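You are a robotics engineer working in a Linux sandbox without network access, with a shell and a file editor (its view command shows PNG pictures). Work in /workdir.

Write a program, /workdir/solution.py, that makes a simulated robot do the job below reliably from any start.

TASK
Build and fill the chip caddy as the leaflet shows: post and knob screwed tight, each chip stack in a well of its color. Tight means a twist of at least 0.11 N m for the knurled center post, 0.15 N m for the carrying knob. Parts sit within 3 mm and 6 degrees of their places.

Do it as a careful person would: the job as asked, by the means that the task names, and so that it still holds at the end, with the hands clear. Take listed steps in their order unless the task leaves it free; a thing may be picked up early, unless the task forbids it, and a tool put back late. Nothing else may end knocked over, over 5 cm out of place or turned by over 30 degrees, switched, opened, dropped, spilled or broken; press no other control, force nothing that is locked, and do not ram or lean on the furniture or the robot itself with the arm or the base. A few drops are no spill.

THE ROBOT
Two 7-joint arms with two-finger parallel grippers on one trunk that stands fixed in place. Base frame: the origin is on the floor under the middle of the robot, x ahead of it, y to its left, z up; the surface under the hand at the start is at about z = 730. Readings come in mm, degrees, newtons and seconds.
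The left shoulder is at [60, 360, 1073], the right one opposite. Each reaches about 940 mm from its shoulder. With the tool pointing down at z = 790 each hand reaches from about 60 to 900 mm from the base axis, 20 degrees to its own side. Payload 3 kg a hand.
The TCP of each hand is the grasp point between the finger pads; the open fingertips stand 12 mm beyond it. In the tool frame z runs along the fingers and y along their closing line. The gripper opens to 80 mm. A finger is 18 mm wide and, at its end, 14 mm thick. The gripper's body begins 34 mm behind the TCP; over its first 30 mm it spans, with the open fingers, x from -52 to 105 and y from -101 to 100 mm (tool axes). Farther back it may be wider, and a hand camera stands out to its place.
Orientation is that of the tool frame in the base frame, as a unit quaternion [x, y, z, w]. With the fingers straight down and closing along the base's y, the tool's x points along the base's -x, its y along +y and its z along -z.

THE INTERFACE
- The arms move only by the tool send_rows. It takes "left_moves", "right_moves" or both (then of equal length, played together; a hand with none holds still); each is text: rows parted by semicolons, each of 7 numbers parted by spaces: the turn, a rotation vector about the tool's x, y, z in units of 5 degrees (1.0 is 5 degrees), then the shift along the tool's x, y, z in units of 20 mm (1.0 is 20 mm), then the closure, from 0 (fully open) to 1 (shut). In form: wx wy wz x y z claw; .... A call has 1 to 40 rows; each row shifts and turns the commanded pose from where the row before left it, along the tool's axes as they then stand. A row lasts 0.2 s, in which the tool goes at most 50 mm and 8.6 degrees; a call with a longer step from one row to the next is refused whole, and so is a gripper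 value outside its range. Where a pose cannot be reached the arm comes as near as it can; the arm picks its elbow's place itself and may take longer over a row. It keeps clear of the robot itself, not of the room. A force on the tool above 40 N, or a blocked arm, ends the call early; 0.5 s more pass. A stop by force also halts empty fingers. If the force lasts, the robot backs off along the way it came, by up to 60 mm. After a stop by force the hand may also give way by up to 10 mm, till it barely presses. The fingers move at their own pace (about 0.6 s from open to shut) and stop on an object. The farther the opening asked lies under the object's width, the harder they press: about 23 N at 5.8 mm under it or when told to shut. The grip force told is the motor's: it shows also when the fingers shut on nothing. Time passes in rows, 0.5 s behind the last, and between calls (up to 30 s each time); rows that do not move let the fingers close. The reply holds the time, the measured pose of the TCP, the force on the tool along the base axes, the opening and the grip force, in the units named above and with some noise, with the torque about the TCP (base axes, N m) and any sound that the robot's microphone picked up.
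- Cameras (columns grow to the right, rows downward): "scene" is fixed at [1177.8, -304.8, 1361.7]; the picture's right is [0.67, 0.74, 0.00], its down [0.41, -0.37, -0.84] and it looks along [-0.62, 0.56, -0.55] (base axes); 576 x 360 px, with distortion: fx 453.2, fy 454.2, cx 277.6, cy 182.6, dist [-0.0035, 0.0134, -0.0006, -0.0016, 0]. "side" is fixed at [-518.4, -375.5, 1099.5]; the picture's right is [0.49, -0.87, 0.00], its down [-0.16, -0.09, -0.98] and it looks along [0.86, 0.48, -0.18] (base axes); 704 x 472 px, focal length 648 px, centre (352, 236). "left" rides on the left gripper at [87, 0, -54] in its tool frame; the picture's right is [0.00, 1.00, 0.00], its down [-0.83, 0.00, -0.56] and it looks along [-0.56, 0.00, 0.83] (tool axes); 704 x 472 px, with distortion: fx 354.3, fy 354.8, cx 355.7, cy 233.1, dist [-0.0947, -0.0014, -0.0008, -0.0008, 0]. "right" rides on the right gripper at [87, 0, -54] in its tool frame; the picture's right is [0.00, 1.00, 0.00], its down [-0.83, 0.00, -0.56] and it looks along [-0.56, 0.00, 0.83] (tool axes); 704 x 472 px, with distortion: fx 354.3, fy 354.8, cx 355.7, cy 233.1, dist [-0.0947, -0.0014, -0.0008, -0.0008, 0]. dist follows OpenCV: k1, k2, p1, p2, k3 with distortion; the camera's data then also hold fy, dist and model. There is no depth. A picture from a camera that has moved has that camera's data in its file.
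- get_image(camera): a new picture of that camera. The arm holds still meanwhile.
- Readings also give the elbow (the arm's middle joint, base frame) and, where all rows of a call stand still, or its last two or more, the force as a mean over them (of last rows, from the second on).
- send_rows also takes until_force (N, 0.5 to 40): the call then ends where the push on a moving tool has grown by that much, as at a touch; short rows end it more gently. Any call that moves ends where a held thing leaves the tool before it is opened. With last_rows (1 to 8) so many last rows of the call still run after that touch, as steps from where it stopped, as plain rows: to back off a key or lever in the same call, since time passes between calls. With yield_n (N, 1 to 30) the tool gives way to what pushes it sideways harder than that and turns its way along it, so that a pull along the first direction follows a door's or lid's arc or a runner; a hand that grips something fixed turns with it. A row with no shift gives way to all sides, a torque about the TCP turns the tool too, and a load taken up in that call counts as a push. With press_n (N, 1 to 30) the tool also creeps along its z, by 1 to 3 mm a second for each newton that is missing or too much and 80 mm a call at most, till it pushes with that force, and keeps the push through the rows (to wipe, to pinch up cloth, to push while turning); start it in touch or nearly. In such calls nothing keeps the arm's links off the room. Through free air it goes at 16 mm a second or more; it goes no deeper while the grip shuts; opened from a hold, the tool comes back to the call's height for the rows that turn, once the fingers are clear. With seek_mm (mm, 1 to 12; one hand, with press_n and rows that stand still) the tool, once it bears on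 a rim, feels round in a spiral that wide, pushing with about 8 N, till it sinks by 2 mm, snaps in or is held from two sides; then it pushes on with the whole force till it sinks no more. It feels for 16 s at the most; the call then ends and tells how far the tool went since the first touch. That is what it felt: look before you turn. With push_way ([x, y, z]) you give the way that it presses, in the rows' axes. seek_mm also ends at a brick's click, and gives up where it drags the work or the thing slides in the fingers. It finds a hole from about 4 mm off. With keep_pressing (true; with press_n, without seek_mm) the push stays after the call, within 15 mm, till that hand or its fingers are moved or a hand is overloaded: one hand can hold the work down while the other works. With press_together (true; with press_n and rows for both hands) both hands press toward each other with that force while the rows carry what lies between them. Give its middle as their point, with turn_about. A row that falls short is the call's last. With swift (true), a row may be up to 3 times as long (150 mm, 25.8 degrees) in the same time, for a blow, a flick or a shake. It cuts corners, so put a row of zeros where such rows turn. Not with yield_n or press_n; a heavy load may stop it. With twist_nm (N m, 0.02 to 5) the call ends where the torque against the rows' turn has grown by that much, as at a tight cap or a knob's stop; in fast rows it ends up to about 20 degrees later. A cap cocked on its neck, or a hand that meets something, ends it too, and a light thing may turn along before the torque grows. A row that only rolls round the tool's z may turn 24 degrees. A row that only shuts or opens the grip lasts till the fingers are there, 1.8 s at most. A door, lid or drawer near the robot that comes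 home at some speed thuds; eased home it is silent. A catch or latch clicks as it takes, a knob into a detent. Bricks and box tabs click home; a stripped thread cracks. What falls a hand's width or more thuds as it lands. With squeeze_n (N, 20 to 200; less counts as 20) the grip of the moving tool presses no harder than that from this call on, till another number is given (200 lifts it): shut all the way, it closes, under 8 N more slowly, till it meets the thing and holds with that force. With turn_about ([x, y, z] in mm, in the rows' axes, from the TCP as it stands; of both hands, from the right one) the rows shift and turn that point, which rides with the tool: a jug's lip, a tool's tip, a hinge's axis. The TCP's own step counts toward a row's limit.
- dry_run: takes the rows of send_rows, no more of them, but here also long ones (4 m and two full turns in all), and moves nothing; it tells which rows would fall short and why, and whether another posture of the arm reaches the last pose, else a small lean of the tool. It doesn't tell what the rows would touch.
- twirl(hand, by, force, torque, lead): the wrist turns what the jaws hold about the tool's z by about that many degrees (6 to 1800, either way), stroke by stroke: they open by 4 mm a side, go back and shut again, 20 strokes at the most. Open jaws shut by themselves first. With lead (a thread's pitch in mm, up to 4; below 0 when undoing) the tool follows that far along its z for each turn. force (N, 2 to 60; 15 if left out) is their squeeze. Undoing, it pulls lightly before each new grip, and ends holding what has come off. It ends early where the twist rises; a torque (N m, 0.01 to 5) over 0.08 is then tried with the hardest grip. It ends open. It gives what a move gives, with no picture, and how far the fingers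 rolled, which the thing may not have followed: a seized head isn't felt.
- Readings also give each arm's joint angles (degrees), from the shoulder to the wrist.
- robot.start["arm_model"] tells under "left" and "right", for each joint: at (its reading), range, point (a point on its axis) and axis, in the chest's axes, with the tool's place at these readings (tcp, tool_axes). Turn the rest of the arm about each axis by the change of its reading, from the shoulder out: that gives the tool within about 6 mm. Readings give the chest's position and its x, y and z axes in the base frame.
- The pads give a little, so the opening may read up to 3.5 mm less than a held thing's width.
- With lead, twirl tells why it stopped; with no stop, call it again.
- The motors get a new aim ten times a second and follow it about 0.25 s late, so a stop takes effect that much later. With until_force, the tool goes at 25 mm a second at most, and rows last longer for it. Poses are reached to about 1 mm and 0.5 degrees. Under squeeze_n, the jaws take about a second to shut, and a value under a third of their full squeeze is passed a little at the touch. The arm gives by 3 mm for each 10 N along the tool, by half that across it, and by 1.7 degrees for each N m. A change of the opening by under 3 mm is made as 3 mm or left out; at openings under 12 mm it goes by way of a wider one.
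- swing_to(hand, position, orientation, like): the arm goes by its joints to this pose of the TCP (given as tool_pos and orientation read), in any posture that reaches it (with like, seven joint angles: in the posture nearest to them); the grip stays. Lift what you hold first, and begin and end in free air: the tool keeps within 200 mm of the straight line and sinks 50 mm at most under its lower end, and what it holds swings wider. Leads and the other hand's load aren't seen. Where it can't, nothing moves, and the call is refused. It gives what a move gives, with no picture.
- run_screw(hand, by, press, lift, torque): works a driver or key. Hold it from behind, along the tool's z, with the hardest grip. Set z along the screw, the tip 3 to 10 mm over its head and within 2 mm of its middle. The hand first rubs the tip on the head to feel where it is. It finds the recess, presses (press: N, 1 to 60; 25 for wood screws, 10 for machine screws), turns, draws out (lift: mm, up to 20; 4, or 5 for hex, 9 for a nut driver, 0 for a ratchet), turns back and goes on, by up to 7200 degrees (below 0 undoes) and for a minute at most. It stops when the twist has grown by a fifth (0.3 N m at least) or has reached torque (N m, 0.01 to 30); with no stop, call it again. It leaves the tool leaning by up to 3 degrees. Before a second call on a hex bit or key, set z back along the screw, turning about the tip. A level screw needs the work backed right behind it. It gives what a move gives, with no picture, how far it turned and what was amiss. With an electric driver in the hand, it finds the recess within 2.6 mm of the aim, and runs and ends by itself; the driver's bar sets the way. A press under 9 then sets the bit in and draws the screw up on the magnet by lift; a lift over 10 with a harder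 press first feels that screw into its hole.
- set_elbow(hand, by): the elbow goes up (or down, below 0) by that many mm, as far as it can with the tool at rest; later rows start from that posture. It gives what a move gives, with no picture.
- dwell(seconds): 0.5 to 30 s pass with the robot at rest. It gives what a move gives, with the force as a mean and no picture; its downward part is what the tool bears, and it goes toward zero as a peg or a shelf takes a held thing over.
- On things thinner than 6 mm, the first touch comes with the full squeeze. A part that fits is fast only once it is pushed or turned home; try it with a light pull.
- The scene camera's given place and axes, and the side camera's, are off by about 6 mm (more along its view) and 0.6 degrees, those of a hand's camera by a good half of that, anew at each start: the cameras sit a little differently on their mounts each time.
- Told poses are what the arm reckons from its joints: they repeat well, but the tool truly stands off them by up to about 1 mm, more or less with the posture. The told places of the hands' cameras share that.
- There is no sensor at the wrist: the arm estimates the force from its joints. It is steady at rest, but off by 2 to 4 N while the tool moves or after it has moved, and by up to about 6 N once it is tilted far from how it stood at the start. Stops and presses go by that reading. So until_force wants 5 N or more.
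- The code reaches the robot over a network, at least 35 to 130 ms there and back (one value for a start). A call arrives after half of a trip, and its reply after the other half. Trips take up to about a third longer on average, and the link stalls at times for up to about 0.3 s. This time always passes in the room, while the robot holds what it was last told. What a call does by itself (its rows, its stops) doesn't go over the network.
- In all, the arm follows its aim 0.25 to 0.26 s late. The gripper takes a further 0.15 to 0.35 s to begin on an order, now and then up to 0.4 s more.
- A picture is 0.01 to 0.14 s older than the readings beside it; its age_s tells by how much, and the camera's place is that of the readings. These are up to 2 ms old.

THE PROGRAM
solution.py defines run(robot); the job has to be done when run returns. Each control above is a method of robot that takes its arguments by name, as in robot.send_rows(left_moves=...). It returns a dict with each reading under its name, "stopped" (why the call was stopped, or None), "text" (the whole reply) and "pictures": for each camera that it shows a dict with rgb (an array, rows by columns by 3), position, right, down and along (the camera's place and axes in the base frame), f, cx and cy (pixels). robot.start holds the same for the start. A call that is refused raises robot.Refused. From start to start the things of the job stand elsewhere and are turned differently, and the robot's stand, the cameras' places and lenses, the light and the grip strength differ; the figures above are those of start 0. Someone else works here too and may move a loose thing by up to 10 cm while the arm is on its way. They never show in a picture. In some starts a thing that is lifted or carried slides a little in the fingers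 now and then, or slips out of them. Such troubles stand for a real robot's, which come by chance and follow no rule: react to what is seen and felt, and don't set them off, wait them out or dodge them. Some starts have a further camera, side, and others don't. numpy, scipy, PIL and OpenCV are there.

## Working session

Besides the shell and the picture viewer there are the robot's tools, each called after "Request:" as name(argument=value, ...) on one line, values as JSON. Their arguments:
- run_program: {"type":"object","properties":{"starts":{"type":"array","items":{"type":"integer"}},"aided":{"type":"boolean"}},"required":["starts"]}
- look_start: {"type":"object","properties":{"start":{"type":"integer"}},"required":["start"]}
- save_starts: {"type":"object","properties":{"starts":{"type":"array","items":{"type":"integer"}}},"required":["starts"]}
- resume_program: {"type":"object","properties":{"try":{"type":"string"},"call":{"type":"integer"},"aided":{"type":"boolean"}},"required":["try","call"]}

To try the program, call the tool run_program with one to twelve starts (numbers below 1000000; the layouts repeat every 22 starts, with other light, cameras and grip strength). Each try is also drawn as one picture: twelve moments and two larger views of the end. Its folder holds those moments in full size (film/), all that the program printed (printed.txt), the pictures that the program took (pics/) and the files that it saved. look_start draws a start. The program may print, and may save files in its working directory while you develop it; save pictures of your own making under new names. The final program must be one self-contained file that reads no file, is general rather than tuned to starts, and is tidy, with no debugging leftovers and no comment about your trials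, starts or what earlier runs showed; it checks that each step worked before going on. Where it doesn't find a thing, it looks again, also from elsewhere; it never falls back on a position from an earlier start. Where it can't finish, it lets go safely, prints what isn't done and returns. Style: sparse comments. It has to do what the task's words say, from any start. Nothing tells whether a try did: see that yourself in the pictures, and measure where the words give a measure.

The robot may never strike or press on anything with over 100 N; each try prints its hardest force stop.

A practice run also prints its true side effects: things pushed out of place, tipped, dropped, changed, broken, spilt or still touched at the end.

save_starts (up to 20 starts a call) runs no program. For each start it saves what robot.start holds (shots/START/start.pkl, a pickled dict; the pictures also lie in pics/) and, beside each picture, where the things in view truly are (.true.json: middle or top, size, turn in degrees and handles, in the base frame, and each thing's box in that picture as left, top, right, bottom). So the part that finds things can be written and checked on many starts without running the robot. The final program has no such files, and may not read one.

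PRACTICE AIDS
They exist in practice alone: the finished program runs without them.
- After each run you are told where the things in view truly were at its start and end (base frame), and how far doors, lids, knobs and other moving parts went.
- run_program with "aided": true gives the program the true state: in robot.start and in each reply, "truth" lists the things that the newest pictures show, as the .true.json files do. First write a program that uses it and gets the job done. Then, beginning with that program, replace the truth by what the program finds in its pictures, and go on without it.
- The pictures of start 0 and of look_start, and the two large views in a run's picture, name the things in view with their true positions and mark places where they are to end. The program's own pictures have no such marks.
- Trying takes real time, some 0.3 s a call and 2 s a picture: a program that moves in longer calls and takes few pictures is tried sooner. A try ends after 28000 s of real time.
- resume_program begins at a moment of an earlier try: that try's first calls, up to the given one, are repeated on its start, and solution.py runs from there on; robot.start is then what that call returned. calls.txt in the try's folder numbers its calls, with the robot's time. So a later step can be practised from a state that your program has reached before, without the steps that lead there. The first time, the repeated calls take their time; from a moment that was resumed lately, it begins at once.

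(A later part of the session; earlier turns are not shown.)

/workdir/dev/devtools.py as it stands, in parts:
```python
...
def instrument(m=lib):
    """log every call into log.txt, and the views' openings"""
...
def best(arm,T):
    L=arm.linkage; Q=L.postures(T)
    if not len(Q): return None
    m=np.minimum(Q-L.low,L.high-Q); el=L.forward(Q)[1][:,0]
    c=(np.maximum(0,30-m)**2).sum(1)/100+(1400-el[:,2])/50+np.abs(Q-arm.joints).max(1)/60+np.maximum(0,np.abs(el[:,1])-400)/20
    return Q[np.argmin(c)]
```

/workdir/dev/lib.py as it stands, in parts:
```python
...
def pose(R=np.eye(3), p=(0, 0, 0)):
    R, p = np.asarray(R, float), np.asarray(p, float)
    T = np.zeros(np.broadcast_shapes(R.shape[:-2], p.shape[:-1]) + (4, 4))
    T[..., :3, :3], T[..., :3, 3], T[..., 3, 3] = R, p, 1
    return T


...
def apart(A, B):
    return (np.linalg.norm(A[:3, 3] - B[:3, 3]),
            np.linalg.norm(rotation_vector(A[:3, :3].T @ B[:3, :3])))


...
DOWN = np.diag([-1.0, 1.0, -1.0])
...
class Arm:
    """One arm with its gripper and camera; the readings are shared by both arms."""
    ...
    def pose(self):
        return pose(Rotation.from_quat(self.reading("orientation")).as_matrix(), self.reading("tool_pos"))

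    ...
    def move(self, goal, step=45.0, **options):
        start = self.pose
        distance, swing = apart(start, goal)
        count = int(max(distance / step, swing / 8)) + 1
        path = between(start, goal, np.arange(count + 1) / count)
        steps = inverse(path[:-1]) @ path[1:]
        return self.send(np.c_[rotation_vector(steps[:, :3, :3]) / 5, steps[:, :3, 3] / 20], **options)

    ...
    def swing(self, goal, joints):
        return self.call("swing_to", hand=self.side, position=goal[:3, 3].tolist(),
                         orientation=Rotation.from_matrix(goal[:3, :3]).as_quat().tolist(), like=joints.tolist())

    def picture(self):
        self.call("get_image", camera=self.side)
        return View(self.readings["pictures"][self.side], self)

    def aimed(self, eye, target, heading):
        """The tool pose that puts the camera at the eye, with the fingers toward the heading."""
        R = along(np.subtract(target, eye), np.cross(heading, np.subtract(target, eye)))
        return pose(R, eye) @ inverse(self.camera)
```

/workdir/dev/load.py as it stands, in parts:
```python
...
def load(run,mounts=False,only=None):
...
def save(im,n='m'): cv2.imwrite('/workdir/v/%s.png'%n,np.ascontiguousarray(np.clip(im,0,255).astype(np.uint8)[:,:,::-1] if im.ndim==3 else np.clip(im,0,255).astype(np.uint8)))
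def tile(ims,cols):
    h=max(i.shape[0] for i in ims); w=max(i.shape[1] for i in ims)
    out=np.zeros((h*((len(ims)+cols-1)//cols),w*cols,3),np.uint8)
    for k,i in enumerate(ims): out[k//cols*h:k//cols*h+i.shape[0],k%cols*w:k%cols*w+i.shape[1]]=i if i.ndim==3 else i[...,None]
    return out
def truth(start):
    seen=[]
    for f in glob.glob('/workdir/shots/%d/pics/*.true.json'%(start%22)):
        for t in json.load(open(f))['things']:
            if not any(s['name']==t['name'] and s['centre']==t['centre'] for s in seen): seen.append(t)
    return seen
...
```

View /workdir/v/m.png

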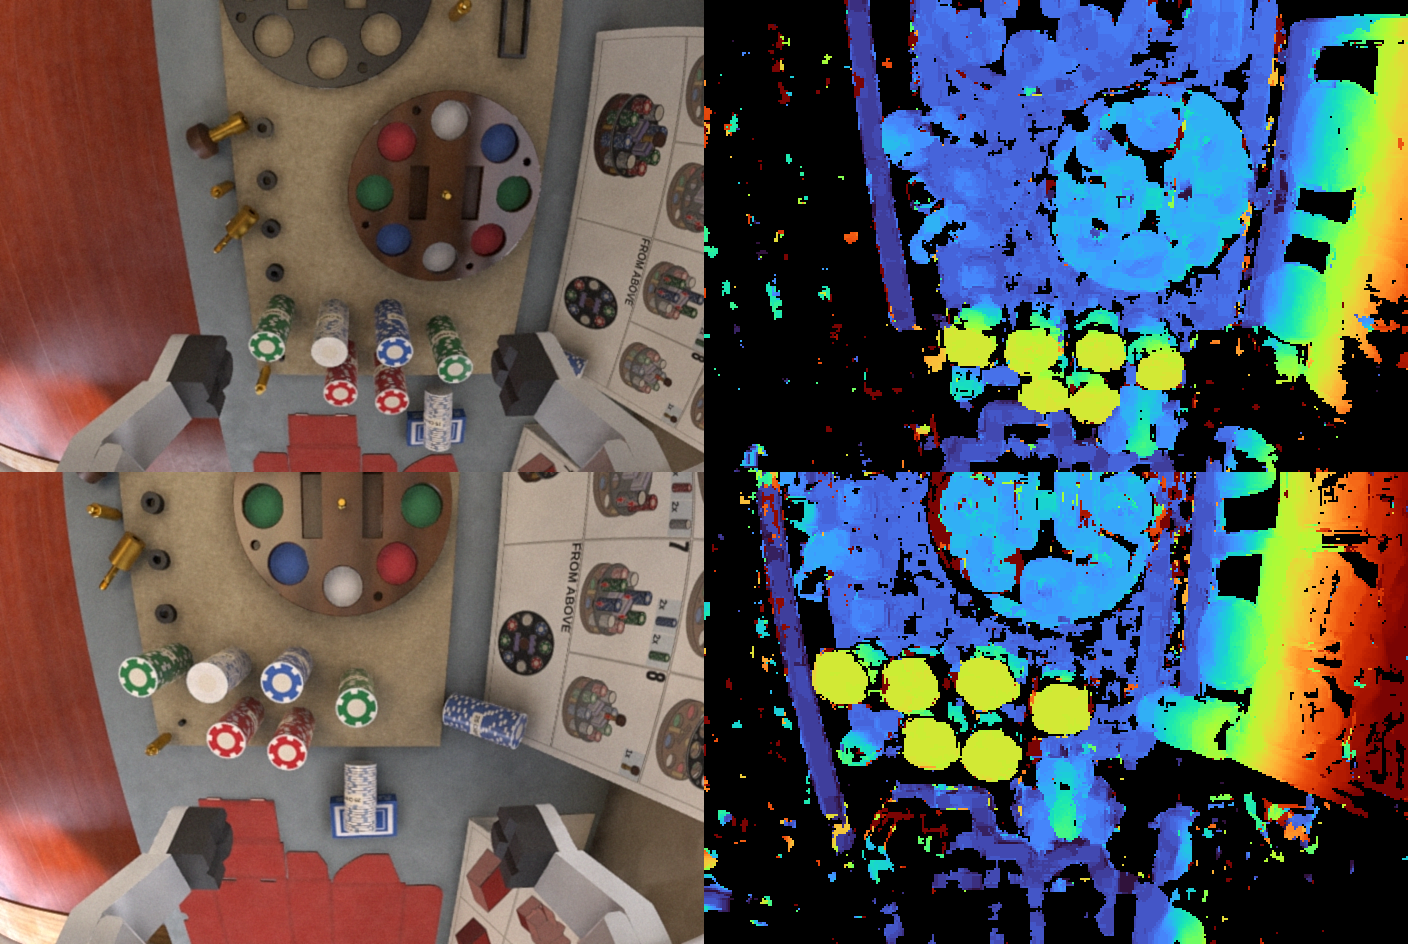

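```bash
cd /workdir; cat > solution.py <<'E'
import sys; sys.path.insert(0,'/workdir/dev')
from lib import *
import devtools as D, json
def run(robot):
    D.instrument()
    rd=dict(robot.start); L=Arm(robot,'left',rd); R=Arm(robot,'right',rd)
    b=np.array([t for t in robot.start['truth'] if t['name']=='caddy base'][0]['centre'],float)
    def go(a,T):
        d,s=apart(a.pose,T)
        if s<10: a.move(T)
        else:
            q=D.best(a,T)
            if q is None: print('no ik',T[:3,3]); return False
            a.swing(T,q)
        return True
    go(R,pose(DOWN,(380,-450,1080)))
    def shot(a,eye,tgt,head=X):
        if go(a,a.aimed(np.array(eye,float),np.array(tgt,float),np.array(head,float))): a.picture()
    for x,ys in ((310,(330,200,70)),(480,(-20,100,220,340)),(640,(330,210,90))):
        for y in ys: shot(L,(x,y,1140),(x+110,y,740))
    for y in (130,240,350): shot(L,(880,y,1130),(820,y,740),-X)
    for e,h in (((0,20,280),-Y),((0,0,280),X),((-150,0,230),X),((-40,-150,230),Y+X*.3)):
        shot(L,b+e,b,h)
    go(L,pose(DOWN,(330,400,1150)))
    for e,h in (((-40,-80,280),X),((-150,-60,230),X),((-40,-170,230),Y+X*.3)):
        shot(R,b+e,b,h)
    for x,y in ((500,-130),(660,-130)): shot(R,(x,y,1080),(x+110,y+80,740))
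    for y in (-130,-20): shot(R,(870,y,1080),(810,y+60,740),-X)
E
```

```text
(no output)
```

Request:
run_program(starts=[36,41,37,39,40,25,26,27,30,42], aided=true)

```text
start 36: the program ran to its end; ended at 62 s after 50 calls; force stops 0; side effects: none; picture: runs/012_start36/film.png
truly, at the start (base frame, mm): caddy base middle [588.0, 205.0, 755.0], turned 0.0 degrees; brass pillar middle [353.0, 219.0, 764.0], turned -125.0 degrees; brass pillar middle [406.0, 206.0, 764.0], turned -121.0 degrees; brass pillar middle [583.0, -44.0, 755.0], turned -149.0 degrees; brass pillar middle [843.0, -20.0, 764.0], turned 40.0 degrees; guide plate middle [370.0, 77.0, 751.0], turned 0.0 degrees; white chip stack middle [916.0, 224.0, 761.0], turned 72.0 degrees; red chip stack middle [811.0, 88.0, 780.0], turned 88.0 degrees; green chip stack middle [745.0, 8.0, 780.0], turned -11.0 degrees; blue chip stack middle [751.0, 149.0, 780.0], turned 141.0 degrees; white chip stack middle [751.0, 77.0, 780.0], turned -172.0 degrees; red chip stack middle [824.0, 149.0, 780.0], turned -125.0 degrees; green chip stack middle [776.0, 219.0, 780.0], turned 17.0 degrees; blue chip stack middle [808.0, 363.0, 773.0], turned -68.0 degrees; purple card deck middle [313.0, 270.0, 783.0], turned 0.0 degrees; purple card deck middle [305.0, 323.0, 783.0], turned 75.0 degrees
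truly, at the end (base frame, mm): caddy base middle [588.0, 205.0, 755.0], turned 0.0 degrees; brass pillar middle [353.0, 219.0, 764.0], turned -125.0 degrees; brass pillar middle [406.0, 206.0, 764.0], turned -121.0 degrees; brass pillar middle [583.0, -44.0, 755.0], turned -149.0 degrees; brass pillar middle [843.0, -20.0, 764.0], turned 40.0 degrees; guide plate middle [370.0, 77.0, 751.0], turned 0.0 degrees; white chip stack middle [916.0, 224.0, 761.0], turned 72.0 degrees; red chip stack middle [811.0, 88.0, 780.0], turned 88.0 degrees; green chip stack middle [745.0, 8.0, 780.0], turned -11.0 degrees; blue chip stack middle [751.0, 149.0, 780.0], turned 141.0 degrees; white chip stack middle [751.0, 77.0, 780.0], turned -172.0 degrees; red chip stack middle [824.0, 149.0, 780.0], turned -125.0 degrees; green chip stack middle [776.0, 219.0, 780.0], turned 17.0 degrees; blue chip stack middle [808.0, 363.0, 773.0], turned -68.0 degrees; purple card deck middle [313.0, 270.0, 783.0], turned 0.0 degrees; purple card deck middle [305.0, 323.0, 783.0], turned 75.0 degrees

start 41: the program ran to its end; ended at 60 s after 50 calls; force stops 0; side effects: none; picture: runs/012_start41/film.png
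truly, at the start (base frame, mm): caddy base middle [588.0, 205.0, 755.0], turned 0.0 degrees; brass pillar middle [553.0, -21.0, 764.0], turned -104.0 degrees; brass pillar middle [606.0, 37.0, 764.0], turned 24.0 degrees; brass pillar middle [835.0, 196.0, 764.0], turned -92.0 degrees; brass pillar middle [699.0, -67.0, 737.0], turned -13.0 degrees; guide plate middle [370.0, 77.0, 751.0], turned 0.0 degrees; white chip stack middle [842.0, 251.0, 780.0], turned 124.0 degrees; red chip stack middle [767.0, 309.0, 780.0], turned 6.0 degrees; green chip stack middle [839.0, 87.0, 780.0], turned -174.0 degrees; blue chip stack middle [635.0, -102.0, 749.0], turned 8.0 degrees; white chip stack middle [751.0, 77.0, 780.0], turned -172.0 degrees; red chip stack middle [824.0, 149.0, 780.0], turned -125.0 degrees; green chip stack middle [751.0, 221.0, 780.0], turned -78.0 degrees; blue chip stack middle [836.0, 321.0, 780.0], turned -100.0 degrees; purple card deck middle [319.0, 348.0, 745.0], turned -66.0 degrees; purple card deck middle [288.0, 221.0, 783.0], turned 152.0 degrees
truly, at the end (base frame, mm): caddy base middle [588.0, 205.0, 755.0], turned 0.0 degrees; brass pillar middle [553.0, -21.0, 764.0], turned -104.0 degrees; brass pillar middle [606.0, 37.0, 764.0], turned 24.0 degrees; brass pillar middle [835.0, 196.0, 764.0], turned -92.0 degrees; brass pillar middle [699.0, -67.0, 737.0], turned -13.0 degrees; guide plate middle [370.0, 77.0, 751.0], turned 0.0 degrees; white chip stack middle [842.0, 251.0, 780.0], turned 124.0 degrees; red chip stack middle [767.0, 309.0, 780.0], turned 6.0 degrees; green chip stack middle [839.0, 87.0, 780.0], turned -174.0 degrees; blue chip stack middle [635.0, -102.0, 749.0], turned 8.0 degrees; white chip stack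 middle [751.0, 77.0, 780.0], turned -172.0 degrees; red chip stack middle [824.0, 149.0, 780.0], turned -125.0 degrees; green chip stack middle [751.0, 221.0, 780.0], turned -78.0 degrees; blue chip stack middle [836.0, 321.0, 780.0], turned -100.0 degrees; purple card deck middle [319.0, 348.0, 745.0], turned -66.0 degrees; purple card deck middle [288.0, 221.0, 783.0], turned 152.0 degrees

start 37: the program ran to its end; ended at 63 s after 50 calls; force stops 0; side effects: none; picture: runs/012_start37/film.png
truly, at the start (base frame, mm): caddy base middle [590.0, 199.0, 755.0], turned -1.0 degrees; brass pillar middle [536.0, -65.0, 737.0], turned 16.0 degrees; brass pillar middle [604.0, -5.0, 764.0], turned -3.0 degrees; brass pillar middle [805.0, 2.0, 764.0], turned -102.0 degrees; brass pillar middle [781.0, -43.0, 764.0], turned -94.0 degrees; guide plate middle [369.0, 76.0, 751.0], turned -1.0 degrees; white chip stack middle [847.0, 211.0, 780.0], turned 7.0 degrees; red chip stack middle [755.0, 283.0, 780.0], turned 46.0 degrees; green chip stack middle [690.0, -107.0, 749.0], turned -6.0 degrees; blue chip stack middle [752.0, 139.0, 780.0], turned 140.0 degrees; white chip stack middle [750.0, 67.0, 780.0], turned -173.0 degrees; red chip stack middle [825.0, 137.0, 780.0], turned -126.0 degrees; green chip stack middle [753.0, 211.0, 780.0], turned -79.0 degrees; blue chip stack middle [857.0, 382.0, 749.0], turned 3.0 degrees; purple card deck middle [317.0, 270.0, 783.0], turned -1.0 degrees; purple card deck middle [279.0, 385.0, 739.0], turned -169.0 degrees
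truly, at the end (base frame, mm): caddy base middle [590.0, 199.0, 755.0], turned -1.0 degrees; brass pillar middle [536.0, -65.0, 737.0], turned 16.0 degrees; brass pillar middle [604.0, -5.0, 764.0], turned -3.0 degrees; brass pillar middle [805.0, 2.0, 764.0], turned -102.0 degrees; brass pillar middle [781.0, -43.0, 764.0], turned -94.0 degrees; guide plate middle [369.0, 76.0, 751.0], turned -1.0 degrees; white chip stack middle [847.0, 211.0, 780.0], turned 7.0 degrees; red chip stack middle [755.0, 283.0, 780.0], turned 46.0 degrees; green chip stack middle [690.0, -107.0, 749.0], turned -6.0 degrees; blue chip stack middle [752.0, 139.0, 780.0], turned 140.0 degrees; white chip stack middle [750.0, 67.0, 780.0], turned -173.0 degrees; red chip stack middle [825.0, 137.0, 780.0], turned -126.0 degrees; green chip stack middle [753.0, 211.0, 780.0], turned -79.0 degrees; blue chip stack middle [857.0, 382.0, 749.0], turned 3.0 degrees; purple card deck middle [317.0, 270.0, 783.0], turned -1.0 degrees; purple card deck middle [279.0, 385.0, 739.0], turned -169.0 degrees

start 39: the program ran to its end; ended at 52 s after 48 calls; force stops 0; side effects: none; picture: runs/012_start39/film.png
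truly, at the start (base frame, mm): caddy base middle [588.0, 255.0, 755.0], turned 0.0 degrees; brass pillar middle [733.0, 46.0, 764.0], turned -22.0 degrees; brass pillar middle [504.0, 86.0, 764.0], turned -1.0 degrees; brass pillar middle [654.0, 28.0, 764.0], turned -72.0 degrees; brass pillar middle [688.0, -15.0, 737.0], turned -46.0 degrees; guide plate middle [370.0, 127.0, 751.0], turned 0.0 degrees; white chip stack middle [824.0, 271.0, 780.0], turned 0.0 degrees; red chip stack middle [751.0, 343.0, 780.0], turned 47.0 degrees; green chip stack middle [824.0, 127.0, 780.0], turned 94.0 degrees; blue chip stack middle [751.0, 199.0, 780.0], turned 141.0 degrees; white chip stack middle [751.0, 127.0, 780.0], turned -172.0 degrees; red chip stack middle [824.0, 199.0, 780.0], turned -125.0 degrees; green chip stack middle [751.0, 271.0, 780.0], turned -78.0 degrees; blue chip stack middle [927.0, 376.0, 749.0], turned -88.0 degrees; purple card deck middle [308.0, 402.0, 745.0], turned -45.0 degrees; purple card deck middle [370.0, 283.0, 783.0], turned 5.0 degrees
truly, at the end (base frame, mm): caddy base middle [588.0, 255.0, 755.0], turned 0.0 degrees; brass pillar middle [733.0, 46.0, 764.0], turned -22.0 degrees; brass pillar middle [504.0, 86.0, 764.0], turned -1.0 degrees; brass pillar middle [654.0, 28.0, 764.0], turned -72.0 degrees; brass pillar middle [688.0, -15.0, 737.0], turned -46.0 degrees; guide plate middle [370.0, 127.0, 751.0], turned 0.0 degrees; white chip stack middle [824.0, 271.0, 780.0], turned 0.0 degrees; red chip stack middle [751.0, 343.0, 780.0], turned 47.0 degrees; green chip stack middle [824.0, 127.0, 780.0], turned 94.0 degrees; blue chip stack middle [751.0, 199.0, 780.0], turned 141.0 degrees; white chip stack middle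 [751.0, 127.0, 780.0], turned -172.0 degrees; red chip stack middle [824.0, 199.0, 780.0], turned -125.0 degrees; green chip stack middle [751.0, 271.0, 780.0], turned -78.0 degrees; blue chip stack middle [927.0, 376.0, 749.0], turned -88.0 degrees; purple card deck middle [308.0, 402.0, 745.0], turned -45.0 degrees; purple card deck middle [370.0, 283.0, 783.0], turned 5.0 degrees
no ik [601.39 198.41 951.67]

start 40: the program ran to its end; ended at 61 s after 50 calls; force stops 0; side effects: none; picture: runs/012_start40/film.png
truly, at the start (base frame, mm): caddy base middle [588.0, 155.0, 755.0], turned 0.0 degrees; brass pillar middle [345.0, 157.0, 764.0], turned 123.0 degrees; brass pillar middle [525.0, -111.0, 737.0], turned -3.0 degrees; brass pillar middle [847.0, -46.0, 764.0], turned -4.0 degrees; brass pillar middle [807.0, -111.0, 737.0], turned 171.0 degrees; guide plate middle [370.0, 27.0, 751.0], turned 0.0 degrees; white chip stack middle [824.0, 171.0, 780.0], turned 0.0 degrees; red chip stack middle [751.0, 243.0, 780.0], turned 47.0 degrees; green chip stack middle [824.0, 27.0, 780.0], turned 94.0 degrees; blue chip stack middle [731.0, -63.0, 780.0], turned 178.0 degrees; white chip stack middle [767.0, 74.0, 780.0], turned -4.0 degrees; red chip stack middle [842.0, 113.0, 780.0], turned -91.0 degrees; green chip stack middle [675.0, -148.0, 749.0], turned -174.0 degrees; blue chip stack middle [841.0, 267.0, 780.0], turned -56.0 degrees; purple card deck middle [315.0, 289.0, 781.0], turned -85.0 degrees; purple card deck middle [411.0, 220.0, 783.0], turned 0.0 degrees
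truly, at the end (base frame, mm): caddy base middle [588.0, 155.0, 755.0], turned 0.0 degrees; brass pillar middle [345.0, 157.0, 764.0], turned 123.0 degrees; brass pillar middle [525.0, -111.0, 737.0], turned -3.0 degrees; brass pillar middle [847.0, -46.0, 764.0], turned -4.0 degrees; brass pillar middle [807.0, -111.0, 737.0], turned 171.0 degrees; guide plate middle [370.0, 27.0, 751.0], turned 0.0 degrees; white chip stack middle [824.0, 171.0, 780.0], turned 0.0 degrees; red chip stack middle [751.0, 243.0, 780.0], turned 47.0 degrees; green chip stack middle [824.0, 27.0, 780.0], turned 94.0 degrees; blue chip stack middle [731.0, -63.0, 780.0], turned 178.0 degrees; white chip stack middle [767.0, 74.0, 780.0], turned -4.0 degrees; red chip stack middle [842.0, 113.0, 780.0], turned -91.0 degrees; green chip stack middle [675.0, -148.0, 749.0], turned -174.0 degrees; blue chip stack middle [841.0, 267.0, 780.0], turned -56.0 degrees; purple card deck middle [315.0, 289.0, 781.0], turned -85.0 degrees; purple card deck middle [411.0, 220.0, 783.0], turned 0.0 degrees

start 25: the program ran to its end; ended at 61 s after 50 calls; force stops 0; side effects: none; picture: runs/012_start25/film.png
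truly, at the start (base frame, mm): caddy base middle [591.0, 200.0, 755.0], turned -1.0 degrees; brass pillar middle [519.0, 1.0, 766.0], turned -1.0 degrees; brass pillar middle [799.0, 75.0, 764.0], turned -14.0 degrees; brass pillar middle [628.0, -75.0, 737.0], turned 125.0 degrees; brass pillar middle [713.0, 27.0, 764.0], turned 82.0 degrees; guide plate middle [372.0, 75.0, 751.0], turned -1.0 degrees; white chip stack middle [859.0, 210.0, 780.0], turned -48.0 degrees; red chip stack middle [755.0, 286.0, 780.0], turned 46.0 degrees; green chip stack middle [846.0, 63.0, 780.0], turned -104.0 degrees; blue chip stack middle [754.0, 142.0, 780.0], turned 140.0 degrees; white chip stack middle [762.0, -103.0, 749.0], turned 7.0 degrees; red chip stack middle [827.0, 141.0, 780.0], turned -126.0 degrees; green chip stack middle [754.0, 214.0, 780.0], turned -79.0 degrees; blue chip stack middle [850.0, 302.0, 780.0], turned 4.0 degrees; purple card deck middle [300.0, 320.0, 783.0], turned 126.0 degrees; purple card deck middle [415.0, 267.0, 783.0], turned -1.0 degrees
truly, at the end (base frame, mm): caddy base middle [591.0, 200.0, 755.0], turned -1.0 degrees; brass pillar middle [519.0, 1.0, 766.0], turned -1.0 degrees; brass pillar middle [799.0, 75.0, 764.0], turned -14.0 degrees; brass pillar middle [628.0, -75.0, 737.0], turned 125.0 degrees; brass pillar middle [713.0, 27.0, 764.0], turned 82.0 degrees; guide plate middle [372.0, 75.0, 751.0], turned -1.0 degrees; white chip stack middle [859.0, 210.0, 780.0], turned -48.0 degrees; red chip stack middle [755.0, 286.0, 780.0], turned 46.0 degrees; green chip stack middle [846.0, 63.0, 780.0], turned -104.0 degrees; blue chip stack middle [754.0, 142.0, 780.0], turned 140.0 degrees; white chip stack middle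 [762.0, -103.0, 749.0], turned 7.0 degrees; red chip stack middle [827.0, 141.0, 780.0], turned -126.0 degrees; green chip stack middle [754.0, 214.0, 780.0], turned -79.0 degrees; blue chip stack middle [850.0, 302.0, 780.0], turned 4.0 degrees; purple card deck middle [300.0, 320.0, 783.0], turned 126.0 degrees; purple card deck middle [415.0, 267.0, 783.0], turned -1.0 degrees

start 26: the program ran to its end; ended at 55 s after 50 calls; force stops 0; side effects: none; picture: runs/012_start26/film.png
truly, at the start (base frame, mm): caddy base middle [583.0, 196.0, 755.0], turned 0.0 degrees; brass pillar middle [545.0, -42.0, 764.0], turned -65.0 degrees; brass pillar middle [691.0, -59.0, 739.0], turned 80.0 degrees; brass pillar middle [863.0, -1.0, 755.0], turned -57.0 degrees; brass pillar middle [581.0, 24.0, 764.0], turned -101.0 degrees; guide plate middle [366.0, 66.0, 751.0], turned 0.0 degrees; white chip stack middle [819.0, 214.0, 780.0], turned 0.0 degrees; red chip stack middle [745.0, 285.0, 780.0], turned 47.0 degrees; green chip stack middle [796.0, 56.0, 780.0], turned -41.0 degrees; blue chip stack middle [746.0, 141.0, 780.0], turned 141.0 degrees; white chip stack middle [746.0, -6.0, 780.0], turned -176.0 degrees; red chip stack middle [917.0, 132.0, 750.0], turned 85.0 degrees; green chip stack middle [746.0, 213.0, 780.0], turned -78.0 degrees; blue chip stack middle [828.0, 304.0, 780.0], turned 128.0 degrees; purple card deck middle [307.0, 258.0, 783.0], turned 0.0 degrees; purple card deck middle [405.0, 259.0, 783.0], turned 0.0 degrees
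truly, at the end (base frame, mm): caddy base middle [583.0, 196.0, 755.0], turned 0.0 degrees; brass pillar middle [545.0, -42.0, 764.0], turned -65.0 degrees; brass pillar middle [691.0, -59.0, 739.0], turned 80.0 degrees; brass pillar middle [863.0, -1.0, 755.0], turned -57.0 degrees; brass pillar middle [581.0, 24.0, 764.0], turned -101.0 degrees; guide plate middle [366.0, 66.0, 751.0], turned 0.0 degrees; white chip stack middle [819.0, 214.0, 780.0], turned 0.0 degrees; red chip stack middle [745.0, 285.0, 780.0], turned 47.0 degrees; green chip stack middle [796.0, 56.0, 780.0], turned -41.0 degrees; blue chip stack middle [746.0, 141.0, 780.0], turned 141.0 degrees; white chip stack middle [746.0, -6.0, 780.0], turned -176.0 degrees; red chip stack middle [917.0, 132.0, 750.0], turned 85.0 degrees; green chip stack middle [746.0, 213.0, 780.0], turned -78.0 degrees; blue chip stack middle [828.0, 304.0, 780.0], turned 128.0 degrees; purple card deck middle [307.0, 258.0, 783.0], turned 0.0 degrees; purple card deck middle [405.0, 259.0, 783.0], turned 0.0 degrees

start 27: the program ran to its end; ended at 59 s after 48 calls; force stops 0; side effects: none; picture: runs/012_start27/film.png
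truly, at the start (base frame, mm): caddy base middle [592.0, 302.0, 755.0], turned 0.0 degrees; brass pillar middle [519.0, 82.0, 764.0], turned -147.0 degrees; brass pillar middle [618.0, 70.0, 764.0], turned -115.0 degrees; brass pillar middle [671.0, 66.0, 746.0], turned -9.0 degrees; brass pillar middle [711.0, 85.0, 764.0], turned -57.0 degrees; guide plate middle [375.0, 173.0, 751.0], turned 0.0 degrees; white chip stack middle [828.0, 320.0, 780.0], turned 0.0 degrees; red chip stack middle [755.0, 392.0, 780.0], turned 47.0 degrees; green chip stack middle [829.0, 176.0, 780.0], turned 94.0 degrees; blue chip stack middle [756.0, 248.0, 780.0], turned 141.0 degrees; white chip stack middle [756.0, 176.0, 780.0], turned -172.0 degrees; red chip stack middle [857.0, 235.0, 780.0], turned 163.0 degrees; green chip stack middle [755.0, 320.0, 780.0], turned -78.0 degrees; blue chip stack middle [828.0, 392.0, 780.0], turned -31.0 degrees; purple card deck middle [280.0, 391.0, 783.0], turned -136.0 degrees; purple card deck middle [415.0, 366.0, 783.0], turned 0.0 degrees
truly, at the end (base frame, mm): caddy base middle [592.0, 302.0, 755.0], turned 0.0 degrees; brass pillar middle [519.0, 82.0, 764.0], turned -147.0 degrees; brass pillar middle [618.0, 70.0, 764.0], turned -115.0 degrees; brass pillar middle [671.0, 66.0, 746.0], turned -9.0 degrees; brass pillar middle [711.0, 85.0, 764.0], turned -57.0 degrees; guide plate middle [375.0, 173.0, 751.0], turned 0.0 degrees; white chip stack middle [828.0, 320.0, 780.0], turned 0.0 degrees; red chip stack middle [755.0, 392.0, 780.0], turned 47.0 degrees; green chip stack middle [829.0, 176.0, 780.0], turned 94.0 degrees; blue chip stack middle [756.0, 248.0, 780.0], turned 141.0 degrees; white chip stack middle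 [756.0, 176.0, 780.0], turned -172.0 degrees; red chip stack middle [857.0, 235.0, 780.0], turned 163.0 degrees; green chip stack middle [755.0, 320.0, 780.0], turned -78.0 degrees; blue chip stack middle [828.0, 392.0, 780.0], turned -31.0 degrees; purple card deck middle [280.0, 391.0, 783.0], turned -136.0 degrees; purple card deck middle [415.0, 366.0, 783.0], turned 0.0 degrees
no ik [605.72 245.51 951.37]

start 30: the program ran to its end; ended at 58 s after 48 calls; force stops 0; side effects: none; picture: runs/012_start30/film.png
truly, at the start (base frame, mm): caddy base middle [594.0, 255.0, 755.0], turned 0.0 degrees; brass pillar middle [652.0, 28.0, 764.0], turned 15.0 degrees; brass pillar middle [560.0, 61.0, 764.0], turned 0.0 degrees; brass pillar middle [520.0, -10.0, 737.0], turned -1.0 degrees; brass pillar middle [676.0, 82.0, 764.0], turned -70.0 degrees; guide plate middle [376.0, 129.0, 751.0], turned 0.0 degrees; white chip stack middle [816.0, 276.0, 780.0], turned 10.0 degrees; red chip stack middle [758.0, 343.0, 780.0], turned 47.0 degrees; green chip stack middle [831.0, 116.0, 780.0], turned -143.0 degrees; blue chip stack middle [757.0, 199.0, 780.0], turned 141.0 degrees; white chip stack middle [757.0, 127.0, 780.0], turned -172.0 degrees; red chip stack middle [843.0, 184.0, 780.0], turned -141.0 degrees; green chip stack middle [757.0, 271.0, 780.0], turned -78.0 degrees; blue chip stack middle [831.0, 342.0, 780.0], turned -31.0 degrees; purple card deck middle [286.0, 347.0, 783.0], turned 28.0 degrees; purple card deck middle [418.0, 321.0, 783.0], turned 0.0 degrees
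truly, at the end (base frame, mm): caddy base middle [594.0, 255.0, 755.0], turned 0.0 degrees; brass pillar middle [652.0, 28.0, 764.0], turned 15.0 degrees; brass pillar middle [560.0, 61.0, 764.0], turned 0.0 degrees; brass pillar middle [520.0, -10.0, 737.0], turned -1.0 degrees; brass pillar middle [676.0, 82.0, 764.0], turned -70.0 degrees; guide plate middle [376.0, 129.0, 751.0], turned 0.0 degrees; white chip stack middle [816.0, 276.0, 780.0], turned 10.0 degrees; red chip stack middle [758.0, 343.0, 780.0], turned 47.0 degrees; green chip stack middle [831.0, 116.0, 780.0], turned -143.0 degrees; blue chip stack middle [757.0, 199.0, 780.0], turned 141.0 degrees; white chip stack middle [757.0, 127.0, 780.0], turned -172.0 degrees; red chip stack middle [843.0, 184.0, 780.0], turned -141.0 degrees; green chip stack middle [757.0, 271.0, 780.0], turned -78.0 degrees; blue chip stack middle [831.0, 342.0, 780.0], turned -31.0 degrees; purple card deck middle [286.0, 347.0, 783.0], turned 28.0 degrees; purple card deck middle [418.0, 321.0, 783.0], turned 0.0 degrees
no ik [607.58 198.77 951.69]

start 42: the program ran to its end; ended at 54 s after 48 calls; force stops 0; side effects: none; picture: runs/012_start42/film.png
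truly, at the start (base frame, mm): caddy base middle [588.0, 305.0, 755.0], turned 0.0 degrees; brass pillar middle [653.0, 79.0, 764.0], turned -18.0 degrees; brass pillar middle [619.0, 82.0, 764.0], turned -11.0 degrees; brass pillar middle [679.0, 132.0, 764.0], turned -42.0 degrees; brass pillar middle [507.0, 56.0, 755.0], turned -108.0 degrees; guide plate middle [370.0, 177.0, 751.0], turned 0.0 degrees; white chip stack middle [747.0, 1.0, 749.0], turned -179.0 degrees; red chip stack middle [751.0, 393.0, 780.0], turned 47.0 degrees; green chip stack middle [824.0, 177.0, 780.0], turned 94.0 degrees; blue chip stack middle [751.0, 249.0, 780.0], turned 141.0 degrees; white chip stack middle [751.0, 177.0, 780.0], turned -172.0 degrees; red chip stack middle [824.0, 249.0, 780.0], turned -125.0 degrees; green chip stack middle [818.0, 326.0, 780.0], turned -109.0 degrees; blue chip stack middle [847.0, 403.0, 780.0], turned -29.0 degrees; purple card deck middle [313.0, 370.0, 783.0], turned 0.0 degrees; purple card deck middle [411.0, 370.0, 783.0], turned 0.0 degrees
truly, at the end (base frame, mm): caddy base middle [588.0, 305.0, 755.0], turned 0.0 degrees; brass pillar middle [653.0, 79.0, 764.0], turned -18.0 degrees; brass pillar middle [619.0, 82.0, 764.0], turned -11.0 degrees; brass pillar middle [679.0, 132.0, 764.0], turned -42.0 degrees; brass pillar middle [507.0, 56.0, 755.0], turned -108.0 degrees; guide plate middle [370.0, 177.0, 751.0], turned 0.0 degrees; white chip stack middle [747.0, 1.0, 749.0], turned -179.0 degrees; red chip stack middle [751.0, 393.0, 780.0], turned 47.0 degrees; green chip stack middle [824.0, 177.0, 780.0], turned 94.0 degrees; blue chip stack middle [751.0, 249.0, 780.0], turned 141.0 degrees; white chip stack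 middle [751.0, 177.0, 780.0], turned -172.0 degrees; red chip stack middle [824.0, 249.0, 780.0], turned -125.0 degrees; green chip stack middle [818.0, 326.0, 780.0], turned -109.0 degrees; blue chip stack middle [847.0, 403.0, 780.0], turned -29.0 degrees; purple card deck middle [313.0, 370.0, 783.0], turned 0.0 degrees; purple card deck middle [411.0, 370.0, 783.0], turned 0.0 degrees
no ik [601.82 249.04 951.52]
```

```bash
cd /workdir
cat > dev/t_show.py <<'E'
from load import *
ims=[]
for s in (36,41,37,39,40,25,26,27,30,42):
    vs,arms=load('012_start%d'%s)
    for i in (9,-1): ims.append(cv2.resize(vs[i].rgb,None,fx=.55,fy=.55,interpolation=cv2.INTER_AREA))
save(tile(ims,5))
E
python3 dev/t_show.py
```

```text
(no output)
```

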